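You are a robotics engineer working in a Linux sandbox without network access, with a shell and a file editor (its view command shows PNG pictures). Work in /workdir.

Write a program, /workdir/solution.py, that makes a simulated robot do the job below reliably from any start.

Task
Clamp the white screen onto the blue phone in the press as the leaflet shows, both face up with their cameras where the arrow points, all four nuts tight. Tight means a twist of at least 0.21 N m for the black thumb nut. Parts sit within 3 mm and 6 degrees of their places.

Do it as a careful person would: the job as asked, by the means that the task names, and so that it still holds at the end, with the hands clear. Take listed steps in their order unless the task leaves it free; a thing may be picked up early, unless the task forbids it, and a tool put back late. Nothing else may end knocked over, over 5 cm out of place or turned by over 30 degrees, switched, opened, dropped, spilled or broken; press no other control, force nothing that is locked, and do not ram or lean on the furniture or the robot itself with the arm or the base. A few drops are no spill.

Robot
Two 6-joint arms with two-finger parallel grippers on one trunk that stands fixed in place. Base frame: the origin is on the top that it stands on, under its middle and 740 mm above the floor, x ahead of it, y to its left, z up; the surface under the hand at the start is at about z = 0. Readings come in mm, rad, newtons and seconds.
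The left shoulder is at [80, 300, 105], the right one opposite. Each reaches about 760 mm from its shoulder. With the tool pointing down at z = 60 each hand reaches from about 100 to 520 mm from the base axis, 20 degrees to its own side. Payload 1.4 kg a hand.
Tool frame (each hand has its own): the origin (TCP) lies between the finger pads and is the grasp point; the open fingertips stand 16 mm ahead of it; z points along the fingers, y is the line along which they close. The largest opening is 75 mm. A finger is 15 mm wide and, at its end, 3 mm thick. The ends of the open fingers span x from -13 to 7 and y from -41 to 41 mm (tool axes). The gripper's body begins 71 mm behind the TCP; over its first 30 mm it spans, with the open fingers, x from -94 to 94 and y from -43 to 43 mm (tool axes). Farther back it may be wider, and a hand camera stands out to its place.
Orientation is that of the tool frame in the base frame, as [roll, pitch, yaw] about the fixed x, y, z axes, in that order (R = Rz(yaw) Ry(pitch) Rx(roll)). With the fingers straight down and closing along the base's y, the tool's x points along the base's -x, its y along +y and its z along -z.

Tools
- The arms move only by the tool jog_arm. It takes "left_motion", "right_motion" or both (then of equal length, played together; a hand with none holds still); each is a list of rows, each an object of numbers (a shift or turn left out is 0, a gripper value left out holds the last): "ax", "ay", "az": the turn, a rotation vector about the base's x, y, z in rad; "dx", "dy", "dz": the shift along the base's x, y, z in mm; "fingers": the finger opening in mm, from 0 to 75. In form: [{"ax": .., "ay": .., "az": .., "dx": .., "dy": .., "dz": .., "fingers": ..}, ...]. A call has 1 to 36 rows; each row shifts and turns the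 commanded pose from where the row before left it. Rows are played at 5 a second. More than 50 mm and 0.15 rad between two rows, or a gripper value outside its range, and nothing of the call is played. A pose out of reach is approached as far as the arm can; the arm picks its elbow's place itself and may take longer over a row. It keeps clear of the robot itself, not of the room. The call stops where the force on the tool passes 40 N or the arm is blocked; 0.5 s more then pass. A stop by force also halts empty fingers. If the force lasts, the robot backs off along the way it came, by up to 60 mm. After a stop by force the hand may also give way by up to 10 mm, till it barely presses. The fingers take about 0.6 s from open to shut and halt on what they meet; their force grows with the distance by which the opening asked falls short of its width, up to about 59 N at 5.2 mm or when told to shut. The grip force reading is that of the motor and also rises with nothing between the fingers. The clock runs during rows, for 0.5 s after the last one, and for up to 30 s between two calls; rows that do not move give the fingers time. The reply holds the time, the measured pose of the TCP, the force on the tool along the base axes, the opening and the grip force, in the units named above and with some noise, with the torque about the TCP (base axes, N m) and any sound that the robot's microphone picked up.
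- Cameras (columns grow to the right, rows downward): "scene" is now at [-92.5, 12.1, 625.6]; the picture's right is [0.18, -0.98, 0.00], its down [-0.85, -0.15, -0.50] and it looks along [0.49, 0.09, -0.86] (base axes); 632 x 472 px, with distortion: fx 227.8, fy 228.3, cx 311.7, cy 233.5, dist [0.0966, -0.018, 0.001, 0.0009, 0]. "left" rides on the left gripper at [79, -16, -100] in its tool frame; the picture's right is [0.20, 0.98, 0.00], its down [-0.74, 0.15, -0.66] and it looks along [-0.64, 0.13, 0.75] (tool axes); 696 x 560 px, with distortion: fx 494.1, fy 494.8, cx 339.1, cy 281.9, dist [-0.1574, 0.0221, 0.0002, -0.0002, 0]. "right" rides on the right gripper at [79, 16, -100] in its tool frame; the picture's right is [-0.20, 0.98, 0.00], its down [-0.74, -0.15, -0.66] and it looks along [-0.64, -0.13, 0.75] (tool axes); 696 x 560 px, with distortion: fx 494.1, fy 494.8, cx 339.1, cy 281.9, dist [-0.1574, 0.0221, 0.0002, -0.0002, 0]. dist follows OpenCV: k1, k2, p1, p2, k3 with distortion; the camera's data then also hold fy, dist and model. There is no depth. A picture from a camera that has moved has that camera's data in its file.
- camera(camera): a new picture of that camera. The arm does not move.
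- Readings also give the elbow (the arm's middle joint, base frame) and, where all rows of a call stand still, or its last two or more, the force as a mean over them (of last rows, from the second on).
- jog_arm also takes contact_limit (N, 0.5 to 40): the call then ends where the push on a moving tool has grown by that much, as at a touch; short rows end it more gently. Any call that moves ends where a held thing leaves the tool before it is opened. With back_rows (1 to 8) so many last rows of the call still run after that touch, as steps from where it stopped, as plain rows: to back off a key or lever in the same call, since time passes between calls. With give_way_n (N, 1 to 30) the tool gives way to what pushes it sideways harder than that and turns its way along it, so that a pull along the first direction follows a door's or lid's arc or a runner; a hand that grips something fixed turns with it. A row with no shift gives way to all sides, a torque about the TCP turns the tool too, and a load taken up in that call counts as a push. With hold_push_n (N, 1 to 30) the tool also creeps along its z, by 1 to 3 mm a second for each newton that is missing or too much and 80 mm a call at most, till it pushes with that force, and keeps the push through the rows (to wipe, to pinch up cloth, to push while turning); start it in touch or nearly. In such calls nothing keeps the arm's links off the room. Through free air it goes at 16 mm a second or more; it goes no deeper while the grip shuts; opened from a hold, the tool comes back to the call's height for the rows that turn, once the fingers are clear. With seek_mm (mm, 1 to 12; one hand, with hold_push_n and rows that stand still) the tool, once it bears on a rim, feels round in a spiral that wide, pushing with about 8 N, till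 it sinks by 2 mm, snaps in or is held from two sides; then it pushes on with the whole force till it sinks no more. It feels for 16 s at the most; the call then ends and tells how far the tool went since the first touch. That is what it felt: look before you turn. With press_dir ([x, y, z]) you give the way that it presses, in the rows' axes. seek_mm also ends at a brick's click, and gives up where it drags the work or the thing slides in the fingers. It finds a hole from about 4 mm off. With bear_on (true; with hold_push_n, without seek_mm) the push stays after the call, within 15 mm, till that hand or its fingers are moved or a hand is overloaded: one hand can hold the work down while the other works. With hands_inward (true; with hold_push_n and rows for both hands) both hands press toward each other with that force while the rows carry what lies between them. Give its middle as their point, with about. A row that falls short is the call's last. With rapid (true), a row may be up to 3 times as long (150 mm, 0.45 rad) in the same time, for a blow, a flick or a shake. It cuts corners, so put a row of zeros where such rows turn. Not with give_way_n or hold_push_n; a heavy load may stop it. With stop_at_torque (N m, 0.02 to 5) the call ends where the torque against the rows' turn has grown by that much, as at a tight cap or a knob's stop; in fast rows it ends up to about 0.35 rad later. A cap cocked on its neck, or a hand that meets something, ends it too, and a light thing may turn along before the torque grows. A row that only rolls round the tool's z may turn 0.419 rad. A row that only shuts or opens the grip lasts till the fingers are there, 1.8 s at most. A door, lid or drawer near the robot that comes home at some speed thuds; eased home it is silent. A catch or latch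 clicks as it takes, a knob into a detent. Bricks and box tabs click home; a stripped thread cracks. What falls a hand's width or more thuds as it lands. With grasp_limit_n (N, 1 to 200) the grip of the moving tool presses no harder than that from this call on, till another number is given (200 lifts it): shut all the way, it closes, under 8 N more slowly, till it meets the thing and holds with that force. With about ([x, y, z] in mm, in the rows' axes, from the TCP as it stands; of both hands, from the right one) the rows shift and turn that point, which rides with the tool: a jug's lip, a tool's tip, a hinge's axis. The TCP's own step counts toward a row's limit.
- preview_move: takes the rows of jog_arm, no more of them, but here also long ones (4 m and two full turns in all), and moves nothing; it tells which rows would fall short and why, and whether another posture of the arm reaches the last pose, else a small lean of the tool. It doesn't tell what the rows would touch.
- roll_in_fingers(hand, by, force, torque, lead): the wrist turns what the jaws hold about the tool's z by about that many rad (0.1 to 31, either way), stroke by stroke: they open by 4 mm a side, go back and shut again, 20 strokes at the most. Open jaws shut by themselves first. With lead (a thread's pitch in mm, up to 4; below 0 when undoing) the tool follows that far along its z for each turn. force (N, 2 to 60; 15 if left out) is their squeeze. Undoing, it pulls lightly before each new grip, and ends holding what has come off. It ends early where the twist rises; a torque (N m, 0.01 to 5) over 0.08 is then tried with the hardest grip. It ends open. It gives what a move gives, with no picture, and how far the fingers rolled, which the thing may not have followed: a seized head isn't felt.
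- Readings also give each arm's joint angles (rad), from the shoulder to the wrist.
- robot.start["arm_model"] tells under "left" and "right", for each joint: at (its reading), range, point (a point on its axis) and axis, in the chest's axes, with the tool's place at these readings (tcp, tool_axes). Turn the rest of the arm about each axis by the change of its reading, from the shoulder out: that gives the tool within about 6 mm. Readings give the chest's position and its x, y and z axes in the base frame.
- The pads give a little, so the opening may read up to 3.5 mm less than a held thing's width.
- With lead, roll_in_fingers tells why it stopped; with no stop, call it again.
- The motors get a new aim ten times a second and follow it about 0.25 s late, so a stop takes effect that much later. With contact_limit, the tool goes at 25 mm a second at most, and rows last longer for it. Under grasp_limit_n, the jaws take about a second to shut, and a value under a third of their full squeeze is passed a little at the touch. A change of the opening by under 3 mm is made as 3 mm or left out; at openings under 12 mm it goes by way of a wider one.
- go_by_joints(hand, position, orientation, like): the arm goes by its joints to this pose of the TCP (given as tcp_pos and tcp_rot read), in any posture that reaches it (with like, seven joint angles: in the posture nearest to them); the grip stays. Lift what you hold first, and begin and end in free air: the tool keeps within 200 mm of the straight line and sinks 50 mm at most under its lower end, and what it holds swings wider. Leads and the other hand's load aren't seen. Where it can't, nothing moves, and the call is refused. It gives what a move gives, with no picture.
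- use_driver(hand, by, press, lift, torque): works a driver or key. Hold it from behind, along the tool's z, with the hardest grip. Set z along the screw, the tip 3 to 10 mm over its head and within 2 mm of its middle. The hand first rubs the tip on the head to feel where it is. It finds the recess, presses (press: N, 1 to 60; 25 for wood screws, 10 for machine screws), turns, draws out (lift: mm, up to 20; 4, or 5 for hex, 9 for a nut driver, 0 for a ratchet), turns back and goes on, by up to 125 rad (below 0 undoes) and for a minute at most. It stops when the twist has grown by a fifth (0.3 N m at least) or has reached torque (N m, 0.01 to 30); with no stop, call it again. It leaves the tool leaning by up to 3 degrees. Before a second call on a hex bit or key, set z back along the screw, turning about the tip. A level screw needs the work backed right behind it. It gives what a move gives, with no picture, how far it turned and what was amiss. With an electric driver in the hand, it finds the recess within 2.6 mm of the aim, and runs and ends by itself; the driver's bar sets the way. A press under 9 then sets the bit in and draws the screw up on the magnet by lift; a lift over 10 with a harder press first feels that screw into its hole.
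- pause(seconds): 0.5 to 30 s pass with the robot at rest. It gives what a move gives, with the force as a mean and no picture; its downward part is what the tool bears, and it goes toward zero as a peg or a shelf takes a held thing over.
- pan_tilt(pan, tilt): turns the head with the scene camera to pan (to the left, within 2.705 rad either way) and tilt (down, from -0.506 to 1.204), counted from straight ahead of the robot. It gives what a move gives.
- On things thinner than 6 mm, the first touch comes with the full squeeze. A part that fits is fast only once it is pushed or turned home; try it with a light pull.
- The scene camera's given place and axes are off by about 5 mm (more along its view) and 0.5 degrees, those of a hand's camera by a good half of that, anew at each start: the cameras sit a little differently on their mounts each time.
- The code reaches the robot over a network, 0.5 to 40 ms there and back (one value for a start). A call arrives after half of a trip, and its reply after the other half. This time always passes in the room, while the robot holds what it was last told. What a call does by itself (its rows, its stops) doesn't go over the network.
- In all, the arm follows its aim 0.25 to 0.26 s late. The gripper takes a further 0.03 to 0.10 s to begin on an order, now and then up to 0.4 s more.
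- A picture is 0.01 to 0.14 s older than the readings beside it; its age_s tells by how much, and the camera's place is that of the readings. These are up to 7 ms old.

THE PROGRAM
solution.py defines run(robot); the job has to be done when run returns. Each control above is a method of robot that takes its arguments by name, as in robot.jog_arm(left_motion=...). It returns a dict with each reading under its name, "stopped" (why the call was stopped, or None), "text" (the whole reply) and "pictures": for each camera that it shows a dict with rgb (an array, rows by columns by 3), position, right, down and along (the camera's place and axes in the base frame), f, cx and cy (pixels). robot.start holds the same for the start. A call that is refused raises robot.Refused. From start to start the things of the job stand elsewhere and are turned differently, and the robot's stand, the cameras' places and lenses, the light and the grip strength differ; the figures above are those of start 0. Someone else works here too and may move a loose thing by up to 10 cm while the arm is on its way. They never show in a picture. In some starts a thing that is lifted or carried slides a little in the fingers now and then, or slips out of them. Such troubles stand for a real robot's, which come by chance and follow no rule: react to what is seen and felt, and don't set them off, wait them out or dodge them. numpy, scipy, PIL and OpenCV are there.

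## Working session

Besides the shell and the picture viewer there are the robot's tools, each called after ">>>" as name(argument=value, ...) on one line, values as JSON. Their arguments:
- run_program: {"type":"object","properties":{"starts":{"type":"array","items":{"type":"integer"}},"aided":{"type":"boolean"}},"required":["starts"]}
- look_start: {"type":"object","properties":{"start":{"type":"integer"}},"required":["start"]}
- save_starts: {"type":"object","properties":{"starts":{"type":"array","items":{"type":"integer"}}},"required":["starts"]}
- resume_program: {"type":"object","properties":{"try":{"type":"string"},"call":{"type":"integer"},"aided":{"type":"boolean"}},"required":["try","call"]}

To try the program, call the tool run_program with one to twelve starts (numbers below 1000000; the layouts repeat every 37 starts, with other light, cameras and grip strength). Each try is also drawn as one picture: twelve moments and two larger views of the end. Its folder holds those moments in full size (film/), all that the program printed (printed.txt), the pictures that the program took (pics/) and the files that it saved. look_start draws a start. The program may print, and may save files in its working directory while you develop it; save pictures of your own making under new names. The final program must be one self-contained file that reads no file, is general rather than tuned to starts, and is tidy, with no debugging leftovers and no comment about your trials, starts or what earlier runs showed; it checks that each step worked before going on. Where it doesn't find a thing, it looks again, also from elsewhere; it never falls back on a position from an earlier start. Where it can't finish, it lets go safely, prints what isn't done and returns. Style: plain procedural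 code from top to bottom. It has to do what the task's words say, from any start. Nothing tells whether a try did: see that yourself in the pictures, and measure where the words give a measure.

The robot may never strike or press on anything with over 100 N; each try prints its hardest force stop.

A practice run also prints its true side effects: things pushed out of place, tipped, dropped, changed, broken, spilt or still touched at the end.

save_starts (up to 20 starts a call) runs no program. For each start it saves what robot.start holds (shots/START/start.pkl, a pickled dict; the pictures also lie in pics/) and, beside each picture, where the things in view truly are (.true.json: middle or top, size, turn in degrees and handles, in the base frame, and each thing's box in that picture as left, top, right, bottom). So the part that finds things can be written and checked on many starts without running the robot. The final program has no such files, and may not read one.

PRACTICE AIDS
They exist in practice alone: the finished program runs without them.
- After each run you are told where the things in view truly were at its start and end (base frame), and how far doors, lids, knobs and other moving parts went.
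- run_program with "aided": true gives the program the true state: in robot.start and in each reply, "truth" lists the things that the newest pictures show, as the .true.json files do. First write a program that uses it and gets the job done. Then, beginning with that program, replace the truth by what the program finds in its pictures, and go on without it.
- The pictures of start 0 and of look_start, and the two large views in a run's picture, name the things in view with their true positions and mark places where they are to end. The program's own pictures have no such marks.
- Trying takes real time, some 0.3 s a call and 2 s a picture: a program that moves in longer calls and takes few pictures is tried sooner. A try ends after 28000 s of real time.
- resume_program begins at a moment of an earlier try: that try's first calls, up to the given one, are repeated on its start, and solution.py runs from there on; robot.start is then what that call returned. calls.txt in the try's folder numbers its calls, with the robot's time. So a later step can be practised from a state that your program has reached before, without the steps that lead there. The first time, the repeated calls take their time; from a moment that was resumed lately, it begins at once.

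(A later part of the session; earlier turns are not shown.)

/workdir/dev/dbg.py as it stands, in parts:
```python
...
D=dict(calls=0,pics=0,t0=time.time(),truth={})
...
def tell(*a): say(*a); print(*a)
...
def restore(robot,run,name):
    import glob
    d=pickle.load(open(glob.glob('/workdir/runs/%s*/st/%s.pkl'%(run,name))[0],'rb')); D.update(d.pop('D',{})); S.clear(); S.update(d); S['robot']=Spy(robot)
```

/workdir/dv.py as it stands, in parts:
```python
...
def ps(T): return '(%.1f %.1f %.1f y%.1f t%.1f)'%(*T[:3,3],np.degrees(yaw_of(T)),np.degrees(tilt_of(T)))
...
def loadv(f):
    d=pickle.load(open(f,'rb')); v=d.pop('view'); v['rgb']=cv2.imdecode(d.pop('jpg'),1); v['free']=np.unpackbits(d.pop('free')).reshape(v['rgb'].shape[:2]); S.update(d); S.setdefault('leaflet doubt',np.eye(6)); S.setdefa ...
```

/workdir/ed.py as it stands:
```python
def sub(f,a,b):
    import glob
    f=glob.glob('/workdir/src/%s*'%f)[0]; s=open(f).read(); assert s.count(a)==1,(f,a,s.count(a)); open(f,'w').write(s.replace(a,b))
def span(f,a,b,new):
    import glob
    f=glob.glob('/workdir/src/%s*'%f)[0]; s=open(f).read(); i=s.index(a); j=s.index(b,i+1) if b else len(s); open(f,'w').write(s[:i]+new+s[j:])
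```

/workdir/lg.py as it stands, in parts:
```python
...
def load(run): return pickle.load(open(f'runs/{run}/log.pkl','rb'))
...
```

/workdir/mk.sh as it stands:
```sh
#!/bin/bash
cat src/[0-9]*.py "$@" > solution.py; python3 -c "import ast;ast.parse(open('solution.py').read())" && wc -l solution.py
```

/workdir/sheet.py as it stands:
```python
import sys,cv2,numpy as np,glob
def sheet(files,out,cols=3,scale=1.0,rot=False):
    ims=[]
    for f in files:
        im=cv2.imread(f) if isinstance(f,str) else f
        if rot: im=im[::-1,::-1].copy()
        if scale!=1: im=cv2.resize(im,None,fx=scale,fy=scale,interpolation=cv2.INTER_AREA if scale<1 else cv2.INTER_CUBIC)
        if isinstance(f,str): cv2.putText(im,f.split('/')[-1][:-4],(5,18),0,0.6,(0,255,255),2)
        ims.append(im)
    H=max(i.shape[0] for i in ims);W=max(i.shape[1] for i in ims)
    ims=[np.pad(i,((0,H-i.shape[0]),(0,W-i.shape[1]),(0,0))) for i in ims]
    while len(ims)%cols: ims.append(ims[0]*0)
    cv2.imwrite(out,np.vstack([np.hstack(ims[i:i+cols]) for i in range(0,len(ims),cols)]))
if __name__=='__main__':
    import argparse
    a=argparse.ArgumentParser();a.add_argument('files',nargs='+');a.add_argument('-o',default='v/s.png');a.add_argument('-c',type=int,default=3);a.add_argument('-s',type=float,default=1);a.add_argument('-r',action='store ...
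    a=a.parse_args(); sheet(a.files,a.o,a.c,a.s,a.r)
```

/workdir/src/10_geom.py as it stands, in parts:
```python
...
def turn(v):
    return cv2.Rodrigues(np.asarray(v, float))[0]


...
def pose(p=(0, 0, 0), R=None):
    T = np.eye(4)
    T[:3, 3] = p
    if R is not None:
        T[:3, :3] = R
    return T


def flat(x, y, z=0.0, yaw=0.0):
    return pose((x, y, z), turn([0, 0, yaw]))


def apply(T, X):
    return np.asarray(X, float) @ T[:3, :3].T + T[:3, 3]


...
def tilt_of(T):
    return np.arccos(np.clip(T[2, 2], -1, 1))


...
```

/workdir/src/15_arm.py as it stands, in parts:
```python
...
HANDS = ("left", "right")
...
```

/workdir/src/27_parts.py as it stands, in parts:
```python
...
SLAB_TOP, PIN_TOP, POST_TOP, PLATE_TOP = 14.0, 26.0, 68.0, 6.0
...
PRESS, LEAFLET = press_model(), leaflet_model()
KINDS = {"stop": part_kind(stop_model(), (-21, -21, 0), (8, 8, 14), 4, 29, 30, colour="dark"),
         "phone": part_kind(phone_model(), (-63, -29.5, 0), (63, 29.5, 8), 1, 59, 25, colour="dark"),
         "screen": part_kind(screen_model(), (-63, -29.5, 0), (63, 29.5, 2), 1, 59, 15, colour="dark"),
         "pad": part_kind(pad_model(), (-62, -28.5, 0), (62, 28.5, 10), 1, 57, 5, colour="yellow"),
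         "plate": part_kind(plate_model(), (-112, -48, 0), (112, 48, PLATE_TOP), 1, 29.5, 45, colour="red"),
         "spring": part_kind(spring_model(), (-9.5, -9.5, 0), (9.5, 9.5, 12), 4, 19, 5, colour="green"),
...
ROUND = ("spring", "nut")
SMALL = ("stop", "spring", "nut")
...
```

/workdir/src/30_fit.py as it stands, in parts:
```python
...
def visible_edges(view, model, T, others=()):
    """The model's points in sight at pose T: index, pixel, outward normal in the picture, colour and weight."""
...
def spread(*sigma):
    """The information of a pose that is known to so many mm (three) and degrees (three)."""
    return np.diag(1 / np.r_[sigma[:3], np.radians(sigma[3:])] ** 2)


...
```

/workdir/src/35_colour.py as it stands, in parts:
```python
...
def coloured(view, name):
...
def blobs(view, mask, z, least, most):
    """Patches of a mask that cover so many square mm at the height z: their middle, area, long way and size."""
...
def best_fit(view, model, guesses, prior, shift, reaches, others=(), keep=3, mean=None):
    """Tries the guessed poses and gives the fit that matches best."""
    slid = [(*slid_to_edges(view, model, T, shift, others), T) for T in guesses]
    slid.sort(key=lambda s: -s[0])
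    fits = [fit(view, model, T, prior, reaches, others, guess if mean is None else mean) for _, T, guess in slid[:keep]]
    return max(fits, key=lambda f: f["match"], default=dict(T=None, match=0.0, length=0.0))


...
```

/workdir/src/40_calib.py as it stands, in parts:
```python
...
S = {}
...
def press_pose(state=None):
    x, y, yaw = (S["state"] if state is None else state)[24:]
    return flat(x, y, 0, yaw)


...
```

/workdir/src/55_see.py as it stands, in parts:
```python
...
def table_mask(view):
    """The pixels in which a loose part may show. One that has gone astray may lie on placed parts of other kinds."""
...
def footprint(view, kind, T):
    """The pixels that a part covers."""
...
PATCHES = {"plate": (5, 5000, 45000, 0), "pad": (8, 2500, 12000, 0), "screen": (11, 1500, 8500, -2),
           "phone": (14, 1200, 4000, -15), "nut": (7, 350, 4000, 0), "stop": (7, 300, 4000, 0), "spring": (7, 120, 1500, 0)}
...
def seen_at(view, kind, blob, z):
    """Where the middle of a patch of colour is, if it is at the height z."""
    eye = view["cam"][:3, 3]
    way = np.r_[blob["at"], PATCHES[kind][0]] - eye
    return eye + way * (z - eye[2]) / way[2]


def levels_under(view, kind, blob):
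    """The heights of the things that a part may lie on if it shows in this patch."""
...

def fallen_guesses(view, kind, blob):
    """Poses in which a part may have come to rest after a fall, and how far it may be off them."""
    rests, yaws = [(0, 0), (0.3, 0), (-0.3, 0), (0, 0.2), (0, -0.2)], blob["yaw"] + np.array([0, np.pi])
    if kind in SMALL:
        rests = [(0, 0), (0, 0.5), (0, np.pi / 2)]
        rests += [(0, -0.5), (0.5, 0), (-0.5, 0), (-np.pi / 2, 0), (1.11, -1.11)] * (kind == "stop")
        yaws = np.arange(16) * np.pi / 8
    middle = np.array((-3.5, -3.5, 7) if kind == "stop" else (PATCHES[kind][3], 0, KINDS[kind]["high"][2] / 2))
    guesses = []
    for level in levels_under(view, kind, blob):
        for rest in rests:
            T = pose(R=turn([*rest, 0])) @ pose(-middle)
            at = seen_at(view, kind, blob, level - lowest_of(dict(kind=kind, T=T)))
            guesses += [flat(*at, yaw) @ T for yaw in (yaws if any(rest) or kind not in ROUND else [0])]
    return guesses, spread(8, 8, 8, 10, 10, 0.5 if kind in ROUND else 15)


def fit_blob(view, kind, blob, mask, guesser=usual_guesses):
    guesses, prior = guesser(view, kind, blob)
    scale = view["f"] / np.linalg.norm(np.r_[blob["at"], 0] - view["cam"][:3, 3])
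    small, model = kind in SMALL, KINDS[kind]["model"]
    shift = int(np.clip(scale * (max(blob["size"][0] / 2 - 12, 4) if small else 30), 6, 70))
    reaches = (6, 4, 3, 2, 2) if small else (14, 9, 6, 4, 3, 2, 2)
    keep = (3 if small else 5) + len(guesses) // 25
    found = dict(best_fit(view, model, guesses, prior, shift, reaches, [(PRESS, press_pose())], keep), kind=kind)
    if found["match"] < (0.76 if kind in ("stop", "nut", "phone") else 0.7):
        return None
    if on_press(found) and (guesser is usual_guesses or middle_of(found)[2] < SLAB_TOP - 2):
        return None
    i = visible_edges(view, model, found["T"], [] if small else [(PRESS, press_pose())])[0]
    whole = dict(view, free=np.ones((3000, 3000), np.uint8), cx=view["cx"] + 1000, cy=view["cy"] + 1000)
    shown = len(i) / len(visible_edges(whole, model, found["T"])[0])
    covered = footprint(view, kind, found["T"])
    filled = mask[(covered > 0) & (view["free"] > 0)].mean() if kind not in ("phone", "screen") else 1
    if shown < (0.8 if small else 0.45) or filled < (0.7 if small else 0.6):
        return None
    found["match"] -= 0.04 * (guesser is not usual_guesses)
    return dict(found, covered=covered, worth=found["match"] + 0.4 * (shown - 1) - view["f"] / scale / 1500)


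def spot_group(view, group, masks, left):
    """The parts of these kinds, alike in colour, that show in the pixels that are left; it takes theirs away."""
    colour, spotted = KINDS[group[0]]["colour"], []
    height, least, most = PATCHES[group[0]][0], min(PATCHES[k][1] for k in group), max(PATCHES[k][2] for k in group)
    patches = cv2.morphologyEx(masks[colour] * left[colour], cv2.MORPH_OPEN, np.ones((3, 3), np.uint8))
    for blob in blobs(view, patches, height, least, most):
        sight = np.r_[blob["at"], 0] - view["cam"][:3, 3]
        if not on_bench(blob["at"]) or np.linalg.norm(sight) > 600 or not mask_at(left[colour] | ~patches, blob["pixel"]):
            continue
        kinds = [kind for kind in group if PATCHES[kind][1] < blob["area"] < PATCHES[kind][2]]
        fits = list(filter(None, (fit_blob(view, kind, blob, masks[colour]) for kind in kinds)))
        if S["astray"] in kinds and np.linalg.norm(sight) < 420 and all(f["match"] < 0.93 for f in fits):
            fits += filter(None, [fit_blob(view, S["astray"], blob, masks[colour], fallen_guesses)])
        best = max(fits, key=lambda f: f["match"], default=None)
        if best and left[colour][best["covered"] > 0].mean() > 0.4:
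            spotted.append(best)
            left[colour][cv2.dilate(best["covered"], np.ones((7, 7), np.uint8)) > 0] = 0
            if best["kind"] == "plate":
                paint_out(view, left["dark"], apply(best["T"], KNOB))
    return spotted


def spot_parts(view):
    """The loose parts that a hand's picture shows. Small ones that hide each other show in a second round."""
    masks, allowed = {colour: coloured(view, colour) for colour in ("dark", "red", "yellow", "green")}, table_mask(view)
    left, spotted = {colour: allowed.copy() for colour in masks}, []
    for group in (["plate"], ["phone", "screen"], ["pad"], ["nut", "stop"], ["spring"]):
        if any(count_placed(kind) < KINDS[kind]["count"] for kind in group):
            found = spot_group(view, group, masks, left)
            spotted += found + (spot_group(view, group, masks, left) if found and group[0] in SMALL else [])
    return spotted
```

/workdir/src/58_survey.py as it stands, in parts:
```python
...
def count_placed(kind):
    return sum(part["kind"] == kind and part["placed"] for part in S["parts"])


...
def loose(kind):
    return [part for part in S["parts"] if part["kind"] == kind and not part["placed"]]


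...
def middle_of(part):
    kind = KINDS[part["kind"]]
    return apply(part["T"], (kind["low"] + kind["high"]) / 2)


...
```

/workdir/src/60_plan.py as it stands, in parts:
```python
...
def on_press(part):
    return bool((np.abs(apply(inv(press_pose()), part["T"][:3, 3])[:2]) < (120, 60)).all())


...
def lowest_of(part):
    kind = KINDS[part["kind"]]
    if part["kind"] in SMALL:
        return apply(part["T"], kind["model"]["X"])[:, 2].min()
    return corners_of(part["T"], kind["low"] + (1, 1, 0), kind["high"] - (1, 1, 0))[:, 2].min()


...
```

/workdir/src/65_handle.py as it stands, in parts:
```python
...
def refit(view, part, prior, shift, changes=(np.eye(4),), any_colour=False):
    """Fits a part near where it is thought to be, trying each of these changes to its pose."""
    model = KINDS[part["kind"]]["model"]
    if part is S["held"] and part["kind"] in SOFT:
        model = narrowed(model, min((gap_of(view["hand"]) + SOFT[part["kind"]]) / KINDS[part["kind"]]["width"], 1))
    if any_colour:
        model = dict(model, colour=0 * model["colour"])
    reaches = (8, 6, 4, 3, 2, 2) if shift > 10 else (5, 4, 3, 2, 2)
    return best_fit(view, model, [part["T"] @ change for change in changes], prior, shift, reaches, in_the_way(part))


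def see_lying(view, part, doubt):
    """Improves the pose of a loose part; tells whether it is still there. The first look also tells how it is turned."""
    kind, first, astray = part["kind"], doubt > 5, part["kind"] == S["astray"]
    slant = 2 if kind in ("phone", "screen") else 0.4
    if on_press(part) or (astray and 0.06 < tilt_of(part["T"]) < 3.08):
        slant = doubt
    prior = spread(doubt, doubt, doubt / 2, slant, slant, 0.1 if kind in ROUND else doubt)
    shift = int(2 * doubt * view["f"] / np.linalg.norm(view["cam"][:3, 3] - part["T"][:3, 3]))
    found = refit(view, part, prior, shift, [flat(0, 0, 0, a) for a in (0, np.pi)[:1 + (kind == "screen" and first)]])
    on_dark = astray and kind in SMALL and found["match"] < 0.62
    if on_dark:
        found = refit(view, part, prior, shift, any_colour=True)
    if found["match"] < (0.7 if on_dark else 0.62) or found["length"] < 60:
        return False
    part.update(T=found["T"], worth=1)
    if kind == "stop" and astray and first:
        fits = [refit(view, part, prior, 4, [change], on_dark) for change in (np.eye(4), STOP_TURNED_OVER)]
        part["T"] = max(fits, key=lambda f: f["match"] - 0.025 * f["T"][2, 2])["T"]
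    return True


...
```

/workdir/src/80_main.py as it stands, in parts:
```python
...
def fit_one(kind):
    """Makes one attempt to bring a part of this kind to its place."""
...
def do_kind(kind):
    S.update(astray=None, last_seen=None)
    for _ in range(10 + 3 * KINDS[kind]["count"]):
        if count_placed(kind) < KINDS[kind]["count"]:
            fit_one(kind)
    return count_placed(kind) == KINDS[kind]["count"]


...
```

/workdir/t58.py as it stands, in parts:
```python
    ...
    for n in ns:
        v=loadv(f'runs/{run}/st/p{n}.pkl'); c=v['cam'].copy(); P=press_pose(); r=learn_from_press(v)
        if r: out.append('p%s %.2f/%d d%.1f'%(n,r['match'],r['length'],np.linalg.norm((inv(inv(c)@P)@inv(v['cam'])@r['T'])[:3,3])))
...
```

View /workdir/v/s.png

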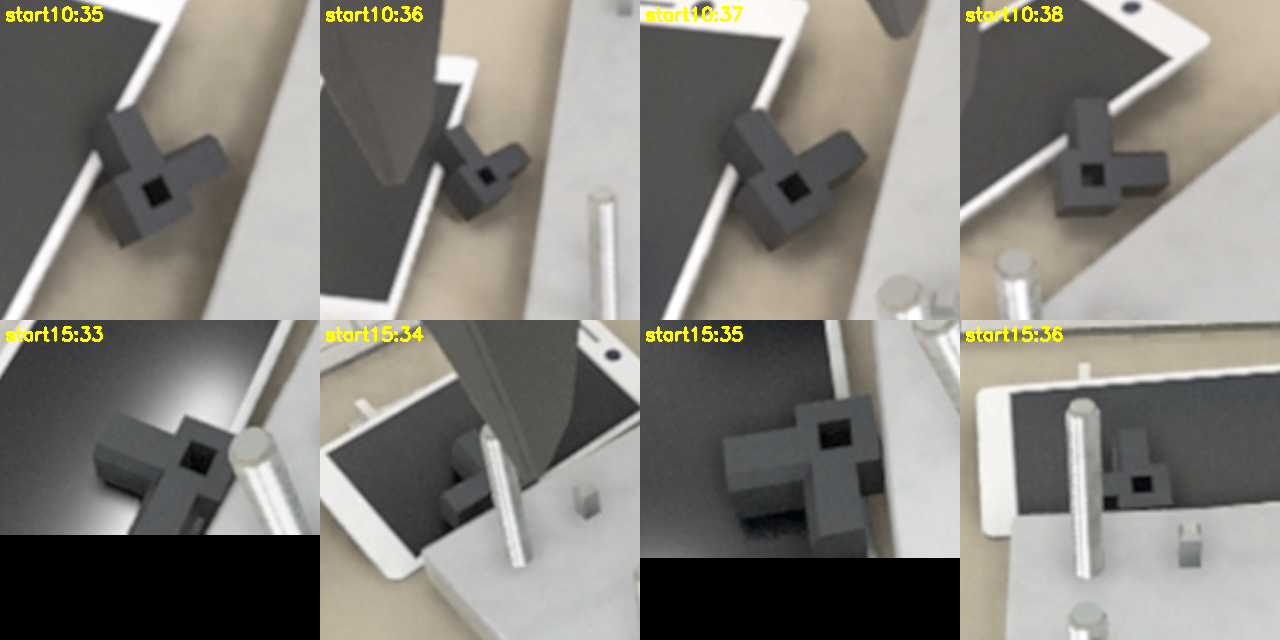

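```bash
cd /workdir; cat src/30_fit.py | sed -n 1,163p; sed -n 85,107p src/27_parts.py
```

```text
# ---------------------------------------------------------------- fitting models to pictures
# A view is a dict: img, the lens, cam (the camera's pose) and free (the pixels that the gripper leaves free).


def project(view, X):
    z = np.maximum(X[..., 2], 1.0)
    x, y = X[..., 0] / z, X[..., 1] / z
    k1, k2, p1, p2 = view["dist"][:4]
    r2 = np.minimum(x * x + y * y, 4.0)
    k = 1 + k1 * r2 + k2 * r2 * r2
    return np.stack([view["f"] * (x * k + 2 * p1 * x * y + p2 * (r2 + 2 * x * x)) + view["cx"],
                     view["fy"] * (y * k + p1 * (r2 + 2 * y * y) + 2 * p2 * x * y) + view["cy"]], -1)


def pixels_of(view, X):
    return project(view, apply(inv(view["cam"]), X))


def rays_of(view, uv):
    K = np.array([[view["f"], 0, view["cx"]], [0, view["fy"], view["cy"]], [0, 0, 1]])
    stop = (cv2.TERM_CRITERIA_COUNT, 20, 0)
    xy = cv2.undistortPointsIter(np.asarray(uv, float).reshape(-1, 1, 2), K, view["dist"], None, None, stop)
    return unit(np.c_[xy.reshape(-1, 2), np.ones(len(xy))]) @ view["cam"][:3, :3].T


def on_level(view, uv, z):
    """Where the rays through these pixels meet the height z."""
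    d, eye = rays_of(view, uv), view["cam"][:3, 3]
    return eye + d * ((z - eye[2]) / np.minimum(d[:, 2], -1e-3))[:, None]


def mask_at(mask, uv):
    u, v = np.round(uv[..., 0]).astype(int), np.round(uv[..., 1]).astype(int)
    inside = (u >= 2) & (v >= 2) & (u < mask.shape[1] - 2) & (v < mask.shape[0] - 2)
    return inside & (mask[np.where(inside, v, 0), np.where(inside, u, 0)] > 0)


def hidden_by(bodies, X, eye):
    """Which of the points lie behind one of the convex bodies."""
    hidden = np.zeros(len(X), bool)
    for planes in bodies:
        a, b = X @ planes[:, :3].T + planes[:, 3], planes[:, :3] @ eye + planes[:, 3]
        t = a / np.where(np.abs(a - b) < 1e-9, 1e-9, a - b)
        enter = np.where((a > 0) & (b <= 0), t, 0).max(1)
        leave = np.where((a <= 0) & (b > 0), t, 1).min(1)
        hidden |= (enter < leave) & ~((a > 0) & (b > 0)).any(1)
    return hidden


def visible_edges(view, model, T, others=()):
    """The model's points in sight at pose T: index, pixel, outward normal in the picture, colour and weight."""
    C = inv(view["cam"]) @ T
    eye = inv(C)[:3, 3]
    to_eye = unit(eye - model["X"])
    f, g = (model["f"] * to_eye).sum(1) > 0, (model["g"] * to_eye).sum(1) > 0
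    fold = f & g & (model["crease"] > 0)
    i = np.flatnonzero((f != g) | fold | (f & (model["crease"] < 0)))
    X = apply(C, model["X"][i])
    uv = project(view, X)
    keep = (X[:, 2] > 20) & mask_at(view["free"], uv)
    i, X, uv = i[keep], X[keep], uv[keep]
    near = model["X"][i] + 0.15 * model["out"][i] + 0.3 * to_eye[i]
    beyond = near - to_eye[i] * (60 * model["one_colour"] * (f != g)[i])[:, None]
    keep = ~hidden_by(model["bodies"], beyond, eye)
    for other, S in others:
        rel = inv(S) @ T
        keep &= ~hidden_by(other["bodies"], apply(rel, near), apply(rel, eye))
    i, X, uv = i[keep], X[keep], uv[keep]
    tangent = (project(view, X + 0.1 * model["along"][i] @ C[:3, :3].T) - uv) / 0.1
    normal = unit(tangent[:, ::-1] * (1, -1))
    outward = project(view, X + 0.1 * model["out"][i] @ C[:3, :3].T) - uv
    normal *= np.where((normal * outward).sum(1) < 0, -1, 1)[:, None]
    weight = np.minimum(np.linalg.norm(tangent, axis=1) * model["span"][i] / 4, 2)
    weight *= np.where(fold[i], model["crease"][i], 1)
    return i, uv, normal, model["colour"][i] * ~fold[i, None], weight


def edge_strength(view, uv, normal, colour, reach):
    """For each point, how strongly an edge shows at each pixel from -reach to reach along its normal."""
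    s = np.arange(-reach - 2, reach + 3, dtype=np.float32)
    line = uv[:, None] + s[:, None] * normal[:, None]
    side = (normal[:, ::-1] * (1, -1))[:, None]
    profile = 0
    for k in (-1.2, 0, 1.2):
        at = (line + k * side).astype(np.float32)
        profile = profile + cv2.remap(view["img"], at, None, cv2.INTER_LINEAR, borderMode=cv2.BORDER_REPLICATE) / 3
    slope = (profile[:, :-2] - profile[:, 2:]) / (profile[:, 1:-1].mean(2, keepdims=True) * 0.15 + 100) * 115
    signed = (slope * colour[:, None]).sum(2)
    strength = np.where(colour.any(1)[:, None], signed, np.linalg.norm(slope, axis=2))
    return strength * mask_at(view["free"], line[:, 1:-1])


def find_edges(view, uv, normal, colour, reach):
    """The offset of the likeliest edge along each normal, and how far it can be trusted (0 to 1)."""
    g = edge_strength(view, uv, normal, colour, reach)
    a, b, c = g[:, :-2], g[:, 1:-1], g[:, 2:]
    s = np.arange(-reach, reach + 1)
    peak = (b >= a) & (b > c) & (a != 0) & (c != 0)
    k = np.argmax(np.where(peak, b, 0) * np.exp(-0.7 * (s / reach) ** 2), 1)
    rows = np.arange(len(uv))
    a, b, c, peak = a[rows, k], b[rows, k], c[rows, k], peak[rows, k]
    offset = s[k] + 0.5 * (a - c) / np.minimum(a - 2 * b + c, -1e-6)
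    return np.where(peak, offset, 0), peak * np.clip((b - 4) / 14, 0, 1)


def edge_rows(view, C, X, normal):
    """How far each edge point moves along its normal for a small step of the model in its own frame."""
    Xc = apply(C, X)
    uv = project(view, Xc)
    J = np.stack([((project(view, Xc + 0.01 * C[:3, k]) - uv) * normal).sum(1) / 0.01 for k in range(3)], 1)
    return np.c_[J, np.cross(X, J)]


def spread(*sigma):
    """The information of a pose that is known to so many mm (three) and degrees (three)."""
    return np.diag(1 / np.r_[sigma[:3], np.radians(sigma[3:])] ** 2)


def fit(view, model, T, prior, reaches=(8, 5, 3, 3), others=(), mean=None):
    """Draws the pose T to the picture's edges; prior is the information that ties it to mean (or to T)."""
    mean = T if mean is None else mean
    result = dict(T=T, info=np.zeros((6, 6)), match=0.0, length=0.0)
    for reach in reaches:
        i, uv, normal, colour, weight = visible_edges(view, model, T, others)
        if len(i) < 8:
            break
        offset, trust = find_edges(view, uv, normal, colour, reach)
        J = edge_rows(view, inv(view["cam"]) @ T, model["X"][i], normal)
        off_mean = step_of(inv(T) @ mean)
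        d = np.zeros(6)
        for scale in np.geomspace(reach, max(0.5, reach / 6), 6):
            w = weight * trust / (1 + ((offset - J @ d) / scale) ** 2) ** 2
            info = J.T @ (J * w[:, None])
            d = np.linalg.solve(info + prior, J.T @ (w * offset) + prior @ off_mean)
        T = T @ stepped(d)
        hit = weight * trust * (np.abs(offset - J @ d) < np.maximum(1, 0.4 * np.linalg.norm(J[:, :3], axis=1)))
        result = dict(T=T, info=info, match=hit.sum() / weight.sum(), length=4 * hit.sum())
    return result


def slid_to_edges(view, model, T, shift, others=()):
    """Slides the model over the picture by up to shift pixels; gives how well it lies at best, and its pose."""
    i, uv, normal, colour, weight = visible_edges(view, model, T, others)
    if len(i) < 8:
        return 0.0, T
    if "slopes" not in view:
        soft = cv2.GaussianBlur(view["img"], (0, 0), 1.4)
        view["slopes"] = [cv2.Sobel(soft, -1, *d) / 4 * (view["free"][..., None] > 0) for d in ((1, 0), (0, 1))]
    k = slice(None, None, 1 + len(i) // 250)
    uv, normal, colour, weight = uv[k], normal[k], colour[k], weight[k]
    steps = np.arange(-shift, shift + 1, 2 if shift < 30 else 3)
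    grid = np.stack(np.meshgrid(steps, steps), -1).reshape(-1, 2)
    at = (uv[:, None] + grid).astype(np.float32)
    gx, gy = [cv2.remap(g, at, None, cv2.INTER_NEAREST) for g in view["slopes"]]
    slope = -gx * normal[:, None, :1] - gy * normal[:, None, 1:]
    signed = np.einsum("nkc,nc->nk", slope, colour)
    strength = np.where(colour.any(1)[:, None], signed, np.linalg.norm(slope, axis=2))
    score = weight @ np.clip(strength / 20, -0.3, 1) / weight.sum()
    best = np.argmax(score * (1 - 0.1 * (grid ** 2).sum(1) / max(shift, 1) ** 2))
    distance = np.linalg.norm(apply(T, model["X"][i]).mean(0) - view["cam"][:3, 3])
    before, after = rays_of(view, [uv.mean(0), uv.mean(0) + grid[best]])
    return score[best], pose((after - before) * distance) @ T

    pictures = [rect(34, 166, 15, 74), np.array([[-89, 141], [-22, 123], [-9, 141], [-76, 158]]),
                np.array([[-155, 59], [-60, 28], [-45, 56], [-135, 78]])]
    pieces = [block(rect(-210, 210, 0, 298), -2, 0, LIGHT, crease=0)] + [drawn(p, 0, (0, -0.7, -0.7)) for p in pictures]
    return make_model([shifted(piece, LEAFLET_FACE) for piece in pieces], 4)


def part_kind(model, low, high, count, width, squeeze, **more):
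    """A kind of part: its box, how many there are, its width in the fingers and the force that holds it."""
    return dict(model=model, low=np.array(low, float), high=np.array(high, float), count=count, width=width,
                squeeze=squeeze, **more)


PRESS, LEAFLET = press_model(), leaflet_model()
KINDS = {"stop": part_kind(stop_model(), (-21, -21, 0), (8, 8, 14), 4, 29, 30, colour="dark"),
         "phone": part_kind(phone_model(), (-63, -29.5, 0), (63, 29.5, 8), 1, 59, 25, colour="dark"),
         "screen": part_kind(screen_model(), (-63, -29.5, 0), (63, 29.5, 2), 1, 59, 15, colour="dark"),
         "pad": part_kind(pad_model(), (-62, -28.5, 0), (62, 28.5, 10), 1, 57, 5, colour="yellow"),
         "plate": part_kind(plate_model(), (-112, -48, 0), (112, 48, PLATE_TOP), 1, 29.5, 45, colour="red"),
         "spring": part_kind(spring_model(), (-9.5, -9.5, 0), (9.5, 9.5, 12), 4, 19, 5, colour="green"),
         "nut": part_kind(nut_model(), (-15, -15, 0), (15, 15, 13), 4, 30, 25, colour="dark")}
ROUND = ("spring", "nut")
SMALL = ("stop", "spring", "nut")
SOFT = {"spring": 1.7, "pad": 0.4}  # by how much it stays wider than the opening that holds it
```

```bash
cd /workdir; cat > e1.py <<'E'
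from ed import *
sub('55','''blob["yaw"] + np.array([0, np.pi])
    if kind in SMALL:''','''blob["yaw"] + np.array([0, np.pi])
    rests += [(0.6, 0), (0.85, 0), (1.1, 0)] * (kind == "plate")
    if kind in SMALL:''')
E
python e1.py; cat > t71.py <<'E'
from dv import *
import multiprocessing as mp
def one(a):
    run,n,X,kind=a; v=loadv(f'runs/{run}/st/p{n}.pkl'); t=time.time(); S['astray']=kind
    r=[f for f in spot_parts(v) if f['kind']==kind and (KINDS[kind]['count']==1 or np.linalg.norm(apply(inv(press_pose()),middle_of(f))-X)<40)]
    return '%d:'%n+','.join('%.2f%s'%(f['match'],ps(inv(press_pose())@f['T']).replace('.0','')) for f in r)+'/%.0fs'%(time.time()-t)
for a in sys.argv[2:]:
    run,n0,n1,X=a.split(':'); X=np.array(list(map(float,X.split(','))))
    with mp.Pool(2) as p: print(run,' '.join(p.map(one,[(run,n,X,sys.argv[1]) for n in range(int(n0),int(n1))])))
E
OMP_NUM_THREADS=1 python t71.py plate 033_start1:120:134:80,80,47 033_start2:102:116:98,80,49 033_start26:99:113:49,80,47
```

```text
033_start1 120:/1s 121:/1s 122:/1s 123:/2s 124:/0s 125:/1s 126:/0s 127:/0s 128:/3s 129:/0s 130:/1s 131:/0s 132:/0s 133:/2s
033_start2 102:/1s 103:0.84(90.2 66.8 38.3 y143.9 t56)/3s 104:/1s 105:/1s 106:0.85(93.1 67.7 40.2 y143.6 t56.2)/3s 107:/2s 108:/3s 109:/0s 110:/1s 111:/1s 112:/2s 113:/0s 114:/1s 115:/1s
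033_start26 99:/1s 100:/0s 101:/1s 102:/1s 103:/1s 104:/1s 105:/1s 106:/1s 107:/0s 108:/1s 109:/0s 110:/1s 111:/0s 112:/0s
```

```bash
cd /workdir; cat > t72.py <<'E'
from dv import *
ims=[]
for n in map(int,sys.argv[2].split(',')):
    v=loadv(f'runs/{sys.argv[1]}/st/p{n}.pkl'); m=coloured(v,'red'); al=table_mask(v)
    im=v['rgb'][:,:,::-1].copy(); im[(m*al)>0]=(0,255,0); im[(m*(1-al))>0]=(255,0,0)
    print(n,[(int(b['area']),b['at'].round()) for b in blobs(v,m*al,5,1500,1e6)])
    ims.append(cv2.resize(im[::-1,::-1],(320,258)))
sheet(ims,'v/s.png',4)
E
python t72.py 033_start1 120,121,122,123,124,125,126,127,128,129,130,131
```

```text
120 [(3031, array([ 418., -158.]))]
121 [(2449, array([ 443., -175.]))]
122 [(4301, array([ 398., -152.]))]
123 [(3308, array([ 450., -257.]))]
124 [(1730, array([ 419., -133.]))]
125 [(1546, array([ 453., -223.]))]
126 [(1718, array([ 448., -127.]))]
127 []
128 [(6680, array([ 401., -157.]))]
129 []
130 [(1664, array([ 469., -110.])), (2740, array([ 468., -266.]))]
131 [(4716, array([394., -58.]))]
```

View /workdir/v/s.png

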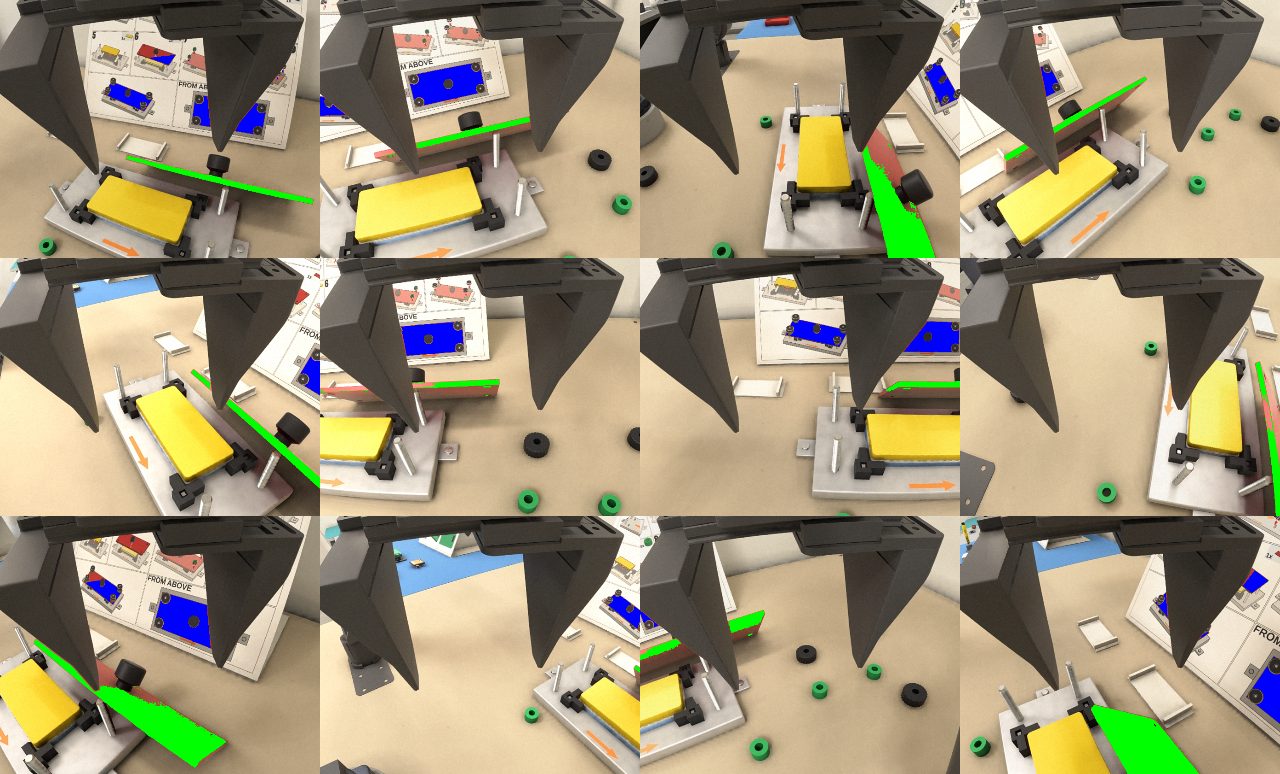

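```bash
cd /workdir; cat > e1.py <<'E'
from ed import *
span('55','def fallen_guesses','def spot_group','''def fallen_guesses(view, kind, blob):
    """Poses in which a part may have come to rest after a fall, and how far it may be off them."""
    rests, yaws = [(0, 0), (0.3, 0), (-0.3, 0), (0, 0.2), (0, -0.2)], blob["yaw"] + np.array([0, np.pi])
    if kind in SMALL:
        rests, yaws = [(0, 0), (0, 0.5), (0, np.pi / 2)], np.arange(16) * np.pi / 8
        rests += [(0, -0.5), (0.5, 0), (-0.5, 0), (-np.pi / 2, 0), (1.11, -1.11)] * (kind == "stop")
    middle = (-3.5, -3.5, 7) if kind == "stop" else (PATCHES[kind][3], 0, KINDS[kind]["high"][2] / 2)
    ways = [(level, rest, blob.get("shows", middle)) for level in levels_under(view, kind, blob) for rest in rests]
    if kind == "plate":  # it may stand on a long edge against a post, and show no more than its upper edge
        ways += [(0, (roll, 0), (x, y, 2.5)) for roll in (0.6, 0.85, 1.1) for x in (-50, 0, 50) for y in (0, 46)]
    guesses = []
    for level, rest, shown in ways:
        T = pose(R=turn([*rest, 0])) @ pose(-np.array(shown))
        at = seen_at(view, kind, blob, level - lowest_of(dict(kind=kind, T=T)))
        guesses += [flat(*at, yaw) @ T for yaw in (yaws if any(rest) or kind not in ROUND else [0])]
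    return guesses, spread(8, 8, 8, 10, 10, 0.5 if kind in ROUND else 15)


def any_coloured(model):
    return dict(model, colour=0 * model["colour"])


def fit_blob(view, kind, blob, mask, guesser=usual_guesses):
    guesses, prior = guesser(view, kind, blob)
    scale = view["f"] / np.linalg.norm(np.r_[blob["at"], 0] - view["cam"][:3, 3])
    small, fallen = kind in SMALL, guesser is fallen_guesses
    model = any_coloured(KINDS[kind]["model"]) if "shows" in blob else KINDS[kind]["model"]
    shift = int(np.clip(scale * (max(blob["size"][0] / 2 - 12, 4) if small else 30), 6, 70))
    reaches = (6, 4, 3, 2, 2) if small else (14, 9, 6, 4, 3, 2, 2)
    keep = (3 if small else 5) + len(guesses) // 25
    found = dict(best_fit(view, model, guesses, prior, shift, reaches, [(PRESS, press_pose())], keep), kind=kind)
    if "shows" in blob: print("H%.2f"%found["match"],ps(inv(press_pose())@found["T"]),end=" ")
    if found["match"] < (0.76 if kind in ("stop", "nut", "phone") else 0.7):
        return None
    if on_press(found) and (not fallen or middle_of(found)[2] < SLAB_TOP - 2):
        return None
    i = visible_edges(view, model, found["T"], [] if small else [(PRESS, press_pose())])[0]
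    whole = dict(view, free=np.ones((3000, 3000), np.uint8), cx=view["cx"] + 1000, cy=view["cy"] + 1000)
    shown = len(i) / len(visible_edges(whole, model, found["T"])[0])
    covered = footprint(view, kind, found["T"])
    plain = kind not in ("phone", "screen") and (small or tilt_of(found["T"]) < 0.5)
    filled = mask[(covered > 0) & (view["free"] > 0)].mean() if plain else 1
    if shown < (0.8 if small else 0.45) or filled < (0.7 if small else 0.6):
        return None
    found["match"] -= 0.04 * fallen
    return dict(found, covered=covered, worth=found["match"] + 0.4 * (shown - 1) - view["f"] / scale / 1500)


''')
sub('55','''    patches = cv2.morphologyEx(masks[colour] * left[colour], cv2.MORPH_OPEN, np.ones((3, 3), np.uint8))
    for blob in blobs(view, patches, height, least, most):''','''    patches = cv2.morphologyEx(masks[colour] * left[colour], cv2.MORPH_OPEN, np.ones((3, 3), np.uint8))
    for blob in blobs(view, patches, height, 1500 if group == [S["astray"]] == ["plate"] else least, most):''')
sub('55','''        if S["astray"] in kinds and np.linalg.norm''','''        if S["astray"] in (kinds or group) and np.linalg.norm''')
sub('55','''def spot_parts(view):''','''def spot_on_glass(view):
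    """A stop that has fallen on the phone or the screen is as dark as they are, but its hole shows."""
    light, square = view["img"].mean(2), np.ones((31, 31), np.uint8)
    around = cv2.morphologyEx(light, cv2.MORPH_CLOSE, square)
    glass = sum((footprint(view, part["kind"], part["T"]) for part in loose("phone") + loose("screen")), 0 * view["free"])
    holes = (light < 0.55 * around) & (around < 100) & (cv2.dilate(glass, square, iterations=2) > 0) & (table_mask(view) > 0)
    fits = [fit_blob(view, "stop", dict(blob, shows=(0, 0, 14)), view["free"], fallen_guesses)
            for blob in blobs(view, holes.astype(np.uint8), PATCHES["stop"][0], 15, 90) if blob["size"][0] < 14]
    return list(filter(None, fits))


def spot_parts(view):''')
sub('55','''else [])
    return spotted''','''else [])
    return spotted + (spot_on_glass(view) if S["astray"] == "stop" else [])''')
sub('65','''        model = dict(model, colour=0 * model["colour"])''','''        model = any_coloured(model)''')
E
python e1.py; OMP_NUM_THREADS=1 python t71.py plate 033_start1:120:134:80,80,47 033_start2:102:116:98,80,49 033_start26:99:113:49,80,47;  OMP_NUM_THREADS=1 python t71.py stop 033_start10:35:47:-24,82,14 033_start15:34:46:-88,76,13
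```

```text
033_start1 120:0.75(82.1 52.2 47.9 y169.9 t50.8)/2s 121:0.76(79.6 58.7 51.4 y-173.1 t39.3)/2s 122:/3s 123:/2s 124:/2s 125:/1s 126:/1s 127:/0s 128:/3s 129:/0s 130:/1s 131:/3s 132:/0s 133:/2s
033_start2 102:0.82(90.6 68.2 38.7 y143.8 t55.6)/2s 103:0.84(90.2 66.8 38.3 y143.9 t56)/3s 104:/1s 105:0.85(99.1 75.6 44.9 y142.2 t43.3)/2s 106:/3s 107:0.80(126.2 90.3 37.4 y146.3 t32.3)/2s 108:/2s 109:/0s 110:/2s 111:/1s 112:/2s 113:/0s 114:/1s 115:/1s
033_start26 99:0.86(50.1 68.5 32.8 y-173.8 t45.3)/2s 100:0.67(18.5 33 42.8 y-169.3 t60.1)/2s 101:0.78(50.7 64.2 33.7 y-174.9 t46.6)/3s 102:0.76(52.5 65.6 34 y-174.7 t46.2)/3s 103:0.73(48.5 73.8 37.8 y-174.3 t36.3)/2s 104:/2s 105:0.77(47.1 63.4 36.8 y-174.7 t46.3)/2s 106:/1s 107:/0s 108:0.69(46.1 58.4 37.1 y-179.2 t50.8)/3s 109:/0s 110:/1s 111:/0s 112:/0s
H0.51 (-37.3 85.5 9.9 y61.5 t36.0) H0.51 (-36.2 76.4 15.9 y46.0 t90.3) H0.40 (-41.8 92.1 28.9 y47.0 t88.4) H0.83 (-32.1 88.5 4.4 y144.7 t34.2) H0.61 (-13.9 84.1 11.0 y-169.6 t91.2) H0.80 (-30.4 86.2 2.7 y144.5 t34.0) H0.53 (-44.6 70.8 -0.8 y133.1 t5.8) H0.50 (-34.4 62.4 13.8 y-44.8 t94.1) H0.59 (-34.2 70.9 16.7 y39.3 t92.8) H0.92 (-31.7 86.7 3.5 y144.2 t34.1) H0.41 (-38.9 74.0 17.2 y53.5 t83.9) H0.42 (-29.7 65.4 17.8 y65.2 t97.9) H0.73 (-31.5 86.4 4.2 y144.5 t33.9) H0.34 (-41.2 86.6 2.9 y-129.7 t28.4) H0.69 (-31.3 86.3 3.2 y144.6 t33.6) H0.83 (-30.4 85.5 2.1 y143.3 t34.4) H0.60 (-50.3 68.1 20.9 y90.9 t86.8) H0.57 (-31.9 87.9 23.4 y163.2 t103.1) H0.69 (-32.0 86.0 3.7 y144.3 t33.9) H0.71 (-32.2 86.2 3.7 y144.8 t33.8) H0.54 (-4.2 108.6 10.5 y176.0 t102.8) H0.41 (0.2 71.6 13.9 y-41.3 t27.9) 033_start10 35:/8s 36:0.79(-30.4 85.5 2.1 y143.3 t34.4)/4s 37:/6s 38:0.79(-32.1 88.5 4.4 y144.7 t34.2)/9s 39:/15s 40:/9s 41:/16s 42:0.76(-30.4 86.2 2.7 y144.5 t34)/3s 43:0.88(-31.7 86.7 3.5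 y144.2 t34.1)/14s 44:/7s 45:/3s 46:/17s
H0.81 (-94.0 52.5 1.7 y68.6 t37.0) H0.74 (-81.7 63.2 9.3 y-87.2 t11.3) H0.84 (-82.7 71.5 3.7 y-86.9 t16.0) H0.81 (-82.4 68.1 5.9 y-87.5 t14.2) H0.85 (-67.2 53.8 1.2 y68.9 t47.4) H0.67 (-89.6 70.0 22.2 y176.8 t91.1) H0.47 (-133.7 69.7 13.5 y-179.3 t35.0) H0.53 (-124.0 54.3 33.5 y96.4 t78.5) H0.49 (-97.4 139.1 10.9 y-179.1 t110.0) H0.67 (-196.0 46.2 8.1 y-66.5 t23.3) H0.43 (-102.6 53.5 17.8 y-83.4 t43.2) H0.71 (-104.0 58.3 17.3 y5.5 t73.5) H0.78 (-99.3 70.6 22.6 y95.0 t105.0) H0.88 (-83.1 70.2 3.5 y-88.2 t14.2) H0.70 (-94.8 49.9 -0.2 y-13.8 t27.9) H0.83 (-66.1 51.6 1.9 y114.9 t43.9) H0.84 (-81.7 70.6 3.1 y-87.7 t13.3) H0.65 (-92.0 52.5 17.4 y-83.3 t42.7) 033_start15 34:/5s 35:0.84(-83.1 70.2 3.5 y-88.2 t14.2)/6s 36:/16s 37:0.80(-82.7 71.5 3.7 y-86.9 t16)/3s 38:/15s 39:0.80(-81.7 70.6 3.1 y-87.7 t13.3)/8s 40:0.77(-82.4 68.1 5.9 y-87.5 t14.2),0.81(-67.2 53.8 1.2 y68.9 t47.4)/3s 41:/1s 42:/9s 43:/1s 44:/5s 45:/7s
```

```bash
cd /workdir; cat > e1.py <<'E'
from ed import *
sub('55','''    if "shows" in blob: print("H%.2f"%found["match"],ps(inv(press_pose())@found["T"]),end=" ")
''','')
sub('55','''    return list(filter(None, fits))
''','''    return sorted(filter(None, fits), key=lambda f: f["match"])[-1:]
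''')
sub('65','''        part["T"] = max(fits, key=lambda f: f["match"] - 0.025 * f["T"][2, 2])["T"]
''','''        same, other = [f["match"] - 0.025 * f["T"][2, 2] for f in fits]
        lead = part.get("lead", 0) + same - other
        part.update(T=fits[int(lead < 0)]["T"], lead=abs(lead))
''')
E
python e1.py; cat > dev/res.py <<'E'

# dev only: go on from a saved picture's state
def run(robot):
    import glob
    best=None
    for r,n,kinds in RES:
        d=pickle.load(open('/workdir/runs/%s/st/p%d.pkl'%(r,n),'rb'))
        e=sum(np.abs(np.array(d['reply'][h+'_tcp_pos'])-robot.start[h+'_tcp_pos']).sum() for h in HANDS)
        if best is None or e<best[0]: best=(e,r,d,kinds)
    e,r,d,kinds=best; restore(robot,r,'ready')
    for k in('view','jpg','free'): d.pop(k)
    S.update(d); S.setdefault('slack',0); S['reply']=robot.start; D.update(calls=0,pics=0); tell('resumed',r,'%.1f'%e)
    for k,kind in enumerate(kinds):
        if k==0:
            for _ in range(10):
                if count_placed(kind)<KINDS[kind]['count']: fit_one(kind)
            tell(kind,count_placed(kind))
        else: tell(kind,do_kind(kind))
E
cat > dev/resl.py <<'E'
RES=[('033_start1',120,['plate']),('033_start2',102,['plate']),('033_start26',99,['plate']),('033_start10',36,['stop']),('033_start15',34,['stop']),('033_start6',35,['stop']),('031_start10',69,['phone','screen']),('031_start12',41,['stop'])]
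E
./mk.sh dev/dbg.py dev/resl.py dev/res.py; for a in 033_start1:120 033_start2:102 033_start26:99 033_start10:36 033_start15:34 033_start6:35 031_start10:69 031_start12:41; do grep -m1 " p${a#*:}\]" runs/${a%:*}/log.txt | cut -c1-40; done; sed -n '390,393p' runs/033_start1/calls.txt | cut -c1-100
```

```text
2327 solution.py
[391 p120] TRUTH plate [405.0, -158.0, 4
[352 p102] TRUTH plate [405.0, -77.0, 49
[324 p99] TRUTH plate [404.0, -227.0, 47
[92 p36] press left 0.79 1227 (356.2 -10
[82 p34] press left 0.76 1424 (325.3 -77
[94 p35] press left 0.86 1293 (325.3 72.
[217 p69] TRUTH phone [376.0, -21.0, 14.
[125 p41] TRUTH stop [339.0, -31.0, 26.0
390 673.5 s jog_arm
391 673.5 s camera
392 676.5 s jog_arm
393 676.5 s camera
```

>>> resume_program(try="033_start1", call=391)

```text
start 1: the program ran to its end; ended at 723 s after 40 calls; force stops 0; side effects: none; picture: runs/034_start1/film.png
truly, at the start (base frame, mm): corner stop middle [93.0, 3.0, 7.0], turned -15.0 degrees; corner stop middle [239.0, -117.0, 7.0], turned -85.0 degrees; corner stop middle [437.0, -138.0, 7.0], turned -38.0 degrees; corner stop middle [226.0, -51.0, 7.0], turned 140.0 degrees; blue phone body middle [384.0, 151.0, 9.0], turned -95.0 degrees; white screen middle [433.0, -20.0, 12.0], turned -84.0 degrees; yellow foam pad middle [219.0, 289.0, 5.0], turned -74.0 degrees; red press plate middle [433.0, -344.0, 17.0], turned 89.0 degrees; rubber spring middle [237.0, 13.0, 6.0], turned -166.0 degrees; rubber spring middle [261.0, -293.0, 6.0], turned 116.0 degrees; rubber spring middle [249.0, -372.0, 6.0], turned 37.0 degrees; rubber spring middle [224.0, -199.0, 6.0], turned 67.0 degrees; black thumb nut middle [83.0, -104.0, 7.0], turned 26.0 degrees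; black thumb nut middle [328.0, -312.0, 7.0], turned 35.0 degrees; black thumb nut middle [326.0, -445.0, 7.0], turned -35.0 degrees; leaflet middle [608.0, -45.0, 133.0], turned -87.0 degrees
truly, at the end (base frame, mm): corner stop middle [355.0, -142.0, 22.0], turned -88.0 degrees; corner stop middle [356.0, -14.0, 22.0], turned 2.0 degrees; corner stop middle [294.0, -142.0, 22.0], turned 180.0 degrees; corner stop middle [294.0, -13.0, 22.0], turned 90.0 degrees; blue phone body middle [325.0, -78.0, 19.0], turned -90.0 degrees; white screen middle [324.0, -78.0, 24.0], turned -90.0 degrees; yellow foam pad middle [325.0, -78.0, 30.0], turned -90.0 degrees; red press plate middle [405.0, -158.0, 47.0], turned 91.0 degrees; rubber spring middle [237.0, 13.0, 6.0], turned -166.0 degrees; rubber spring middle [261.0, -293.0, 6.0], turned 116.0 degrees; rubber spring middle [224.0, -199.0, 6.0], turned 67.0 degrees; black thumb nut middle [83.0, -104.0, 7.0], turned 26.0 degrees; black thumb nut middle [328.0, -312.0, 7.0], turned 35.0 degrees; leaflet middle [608.0, -45.0, 133.0], turned -87.0 degrees
resumed 033_start1 1.0
plate 0
```

>>> resume_program(try="033_start2", call=352)

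```text
start 2: the program ran to its end; ended at 569 s after 27 calls; force stops 0; side effects: none; picture: runs/035_start2/film.png
truly, at the start (base frame, mm): corner stop middle [204.0, 251.0, 7.0], turned 161.0 degrees; corner stop middle [296.0, 380.0, 7.0], turned -137.0 degrees; corner stop middle [172.0, 142.0, 7.0], turned 125.0 degrees; corner stop middle [403.0, 138.0, 7.0], turned 34.0 degrees; blue phone body middle [391.0, 270.0, 10.0], turned -105.0 degrees; white screen middle [445.0, 25.0, 10.0], turned -81.0 degrees; yellow foam pad middle [142.0, 422.0, 5.0], turned -47.0 degrees; red press plate middle [529.0, -369.0, 17.0], turned 134.0 degrees; rubber spring middle [345.0, -323.0, 6.0], turned 14.0 degrees; rubber spring middle [422.0, -180.0, 6.0], turned 2.0 degrees; rubber spring middle [193.0, -323.0, 6.0], turned -69.0 degrees; black thumb nut middle [171.0, 4.0, 7.0], turned 116.0 degrees; black thumb nut middle [259.0, -128.0, 7.0], turned 152.0 degrees; black thumb nut middle [91.0, -146.0, 7.0], turned 15.0 degrees; leaflet middle [619.0, 23.0, 133.0], turned -90.0 degrees
truly, at the end (base frame, mm): corner stop middle [294.0, 87.0, 22.0], turned 89.0 degrees; corner stop middle [294.0, -42.0, 22.0], turned -180.0 degrees; corner stop middle [355.0, -42.0, 22.0], turned -89.0 degrees; blue phone body middle [324.0, 22.0, 19.0], turned -90.0 degrees; red press plate middle [326.0, 23.0, 51.0], turned -90.0 degrees; rubber spring middle [345.0, -323.0, 6.0], turned 14.0 degrees; rubber spring middle [422.0, -180.0, 6.0], turned 2.0 degrees; rubber spring middle [193.0, -323.0, 6.0], turned -69.0 degrees; black thumb nut middle [171.0, 4.0, 7.0], turned 116.0 degrees; black thumb nut middle [259.0, -128.0, 7.0], turned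 152.0 degrees; black thumb nut middle [91.0, -146.0, 7.0], turned 15.0 degrees; leaflet middle [619.0, 23.0, 133.0], turned -90.0 degrees
resumed 033_start2 0.5
plate 1
```

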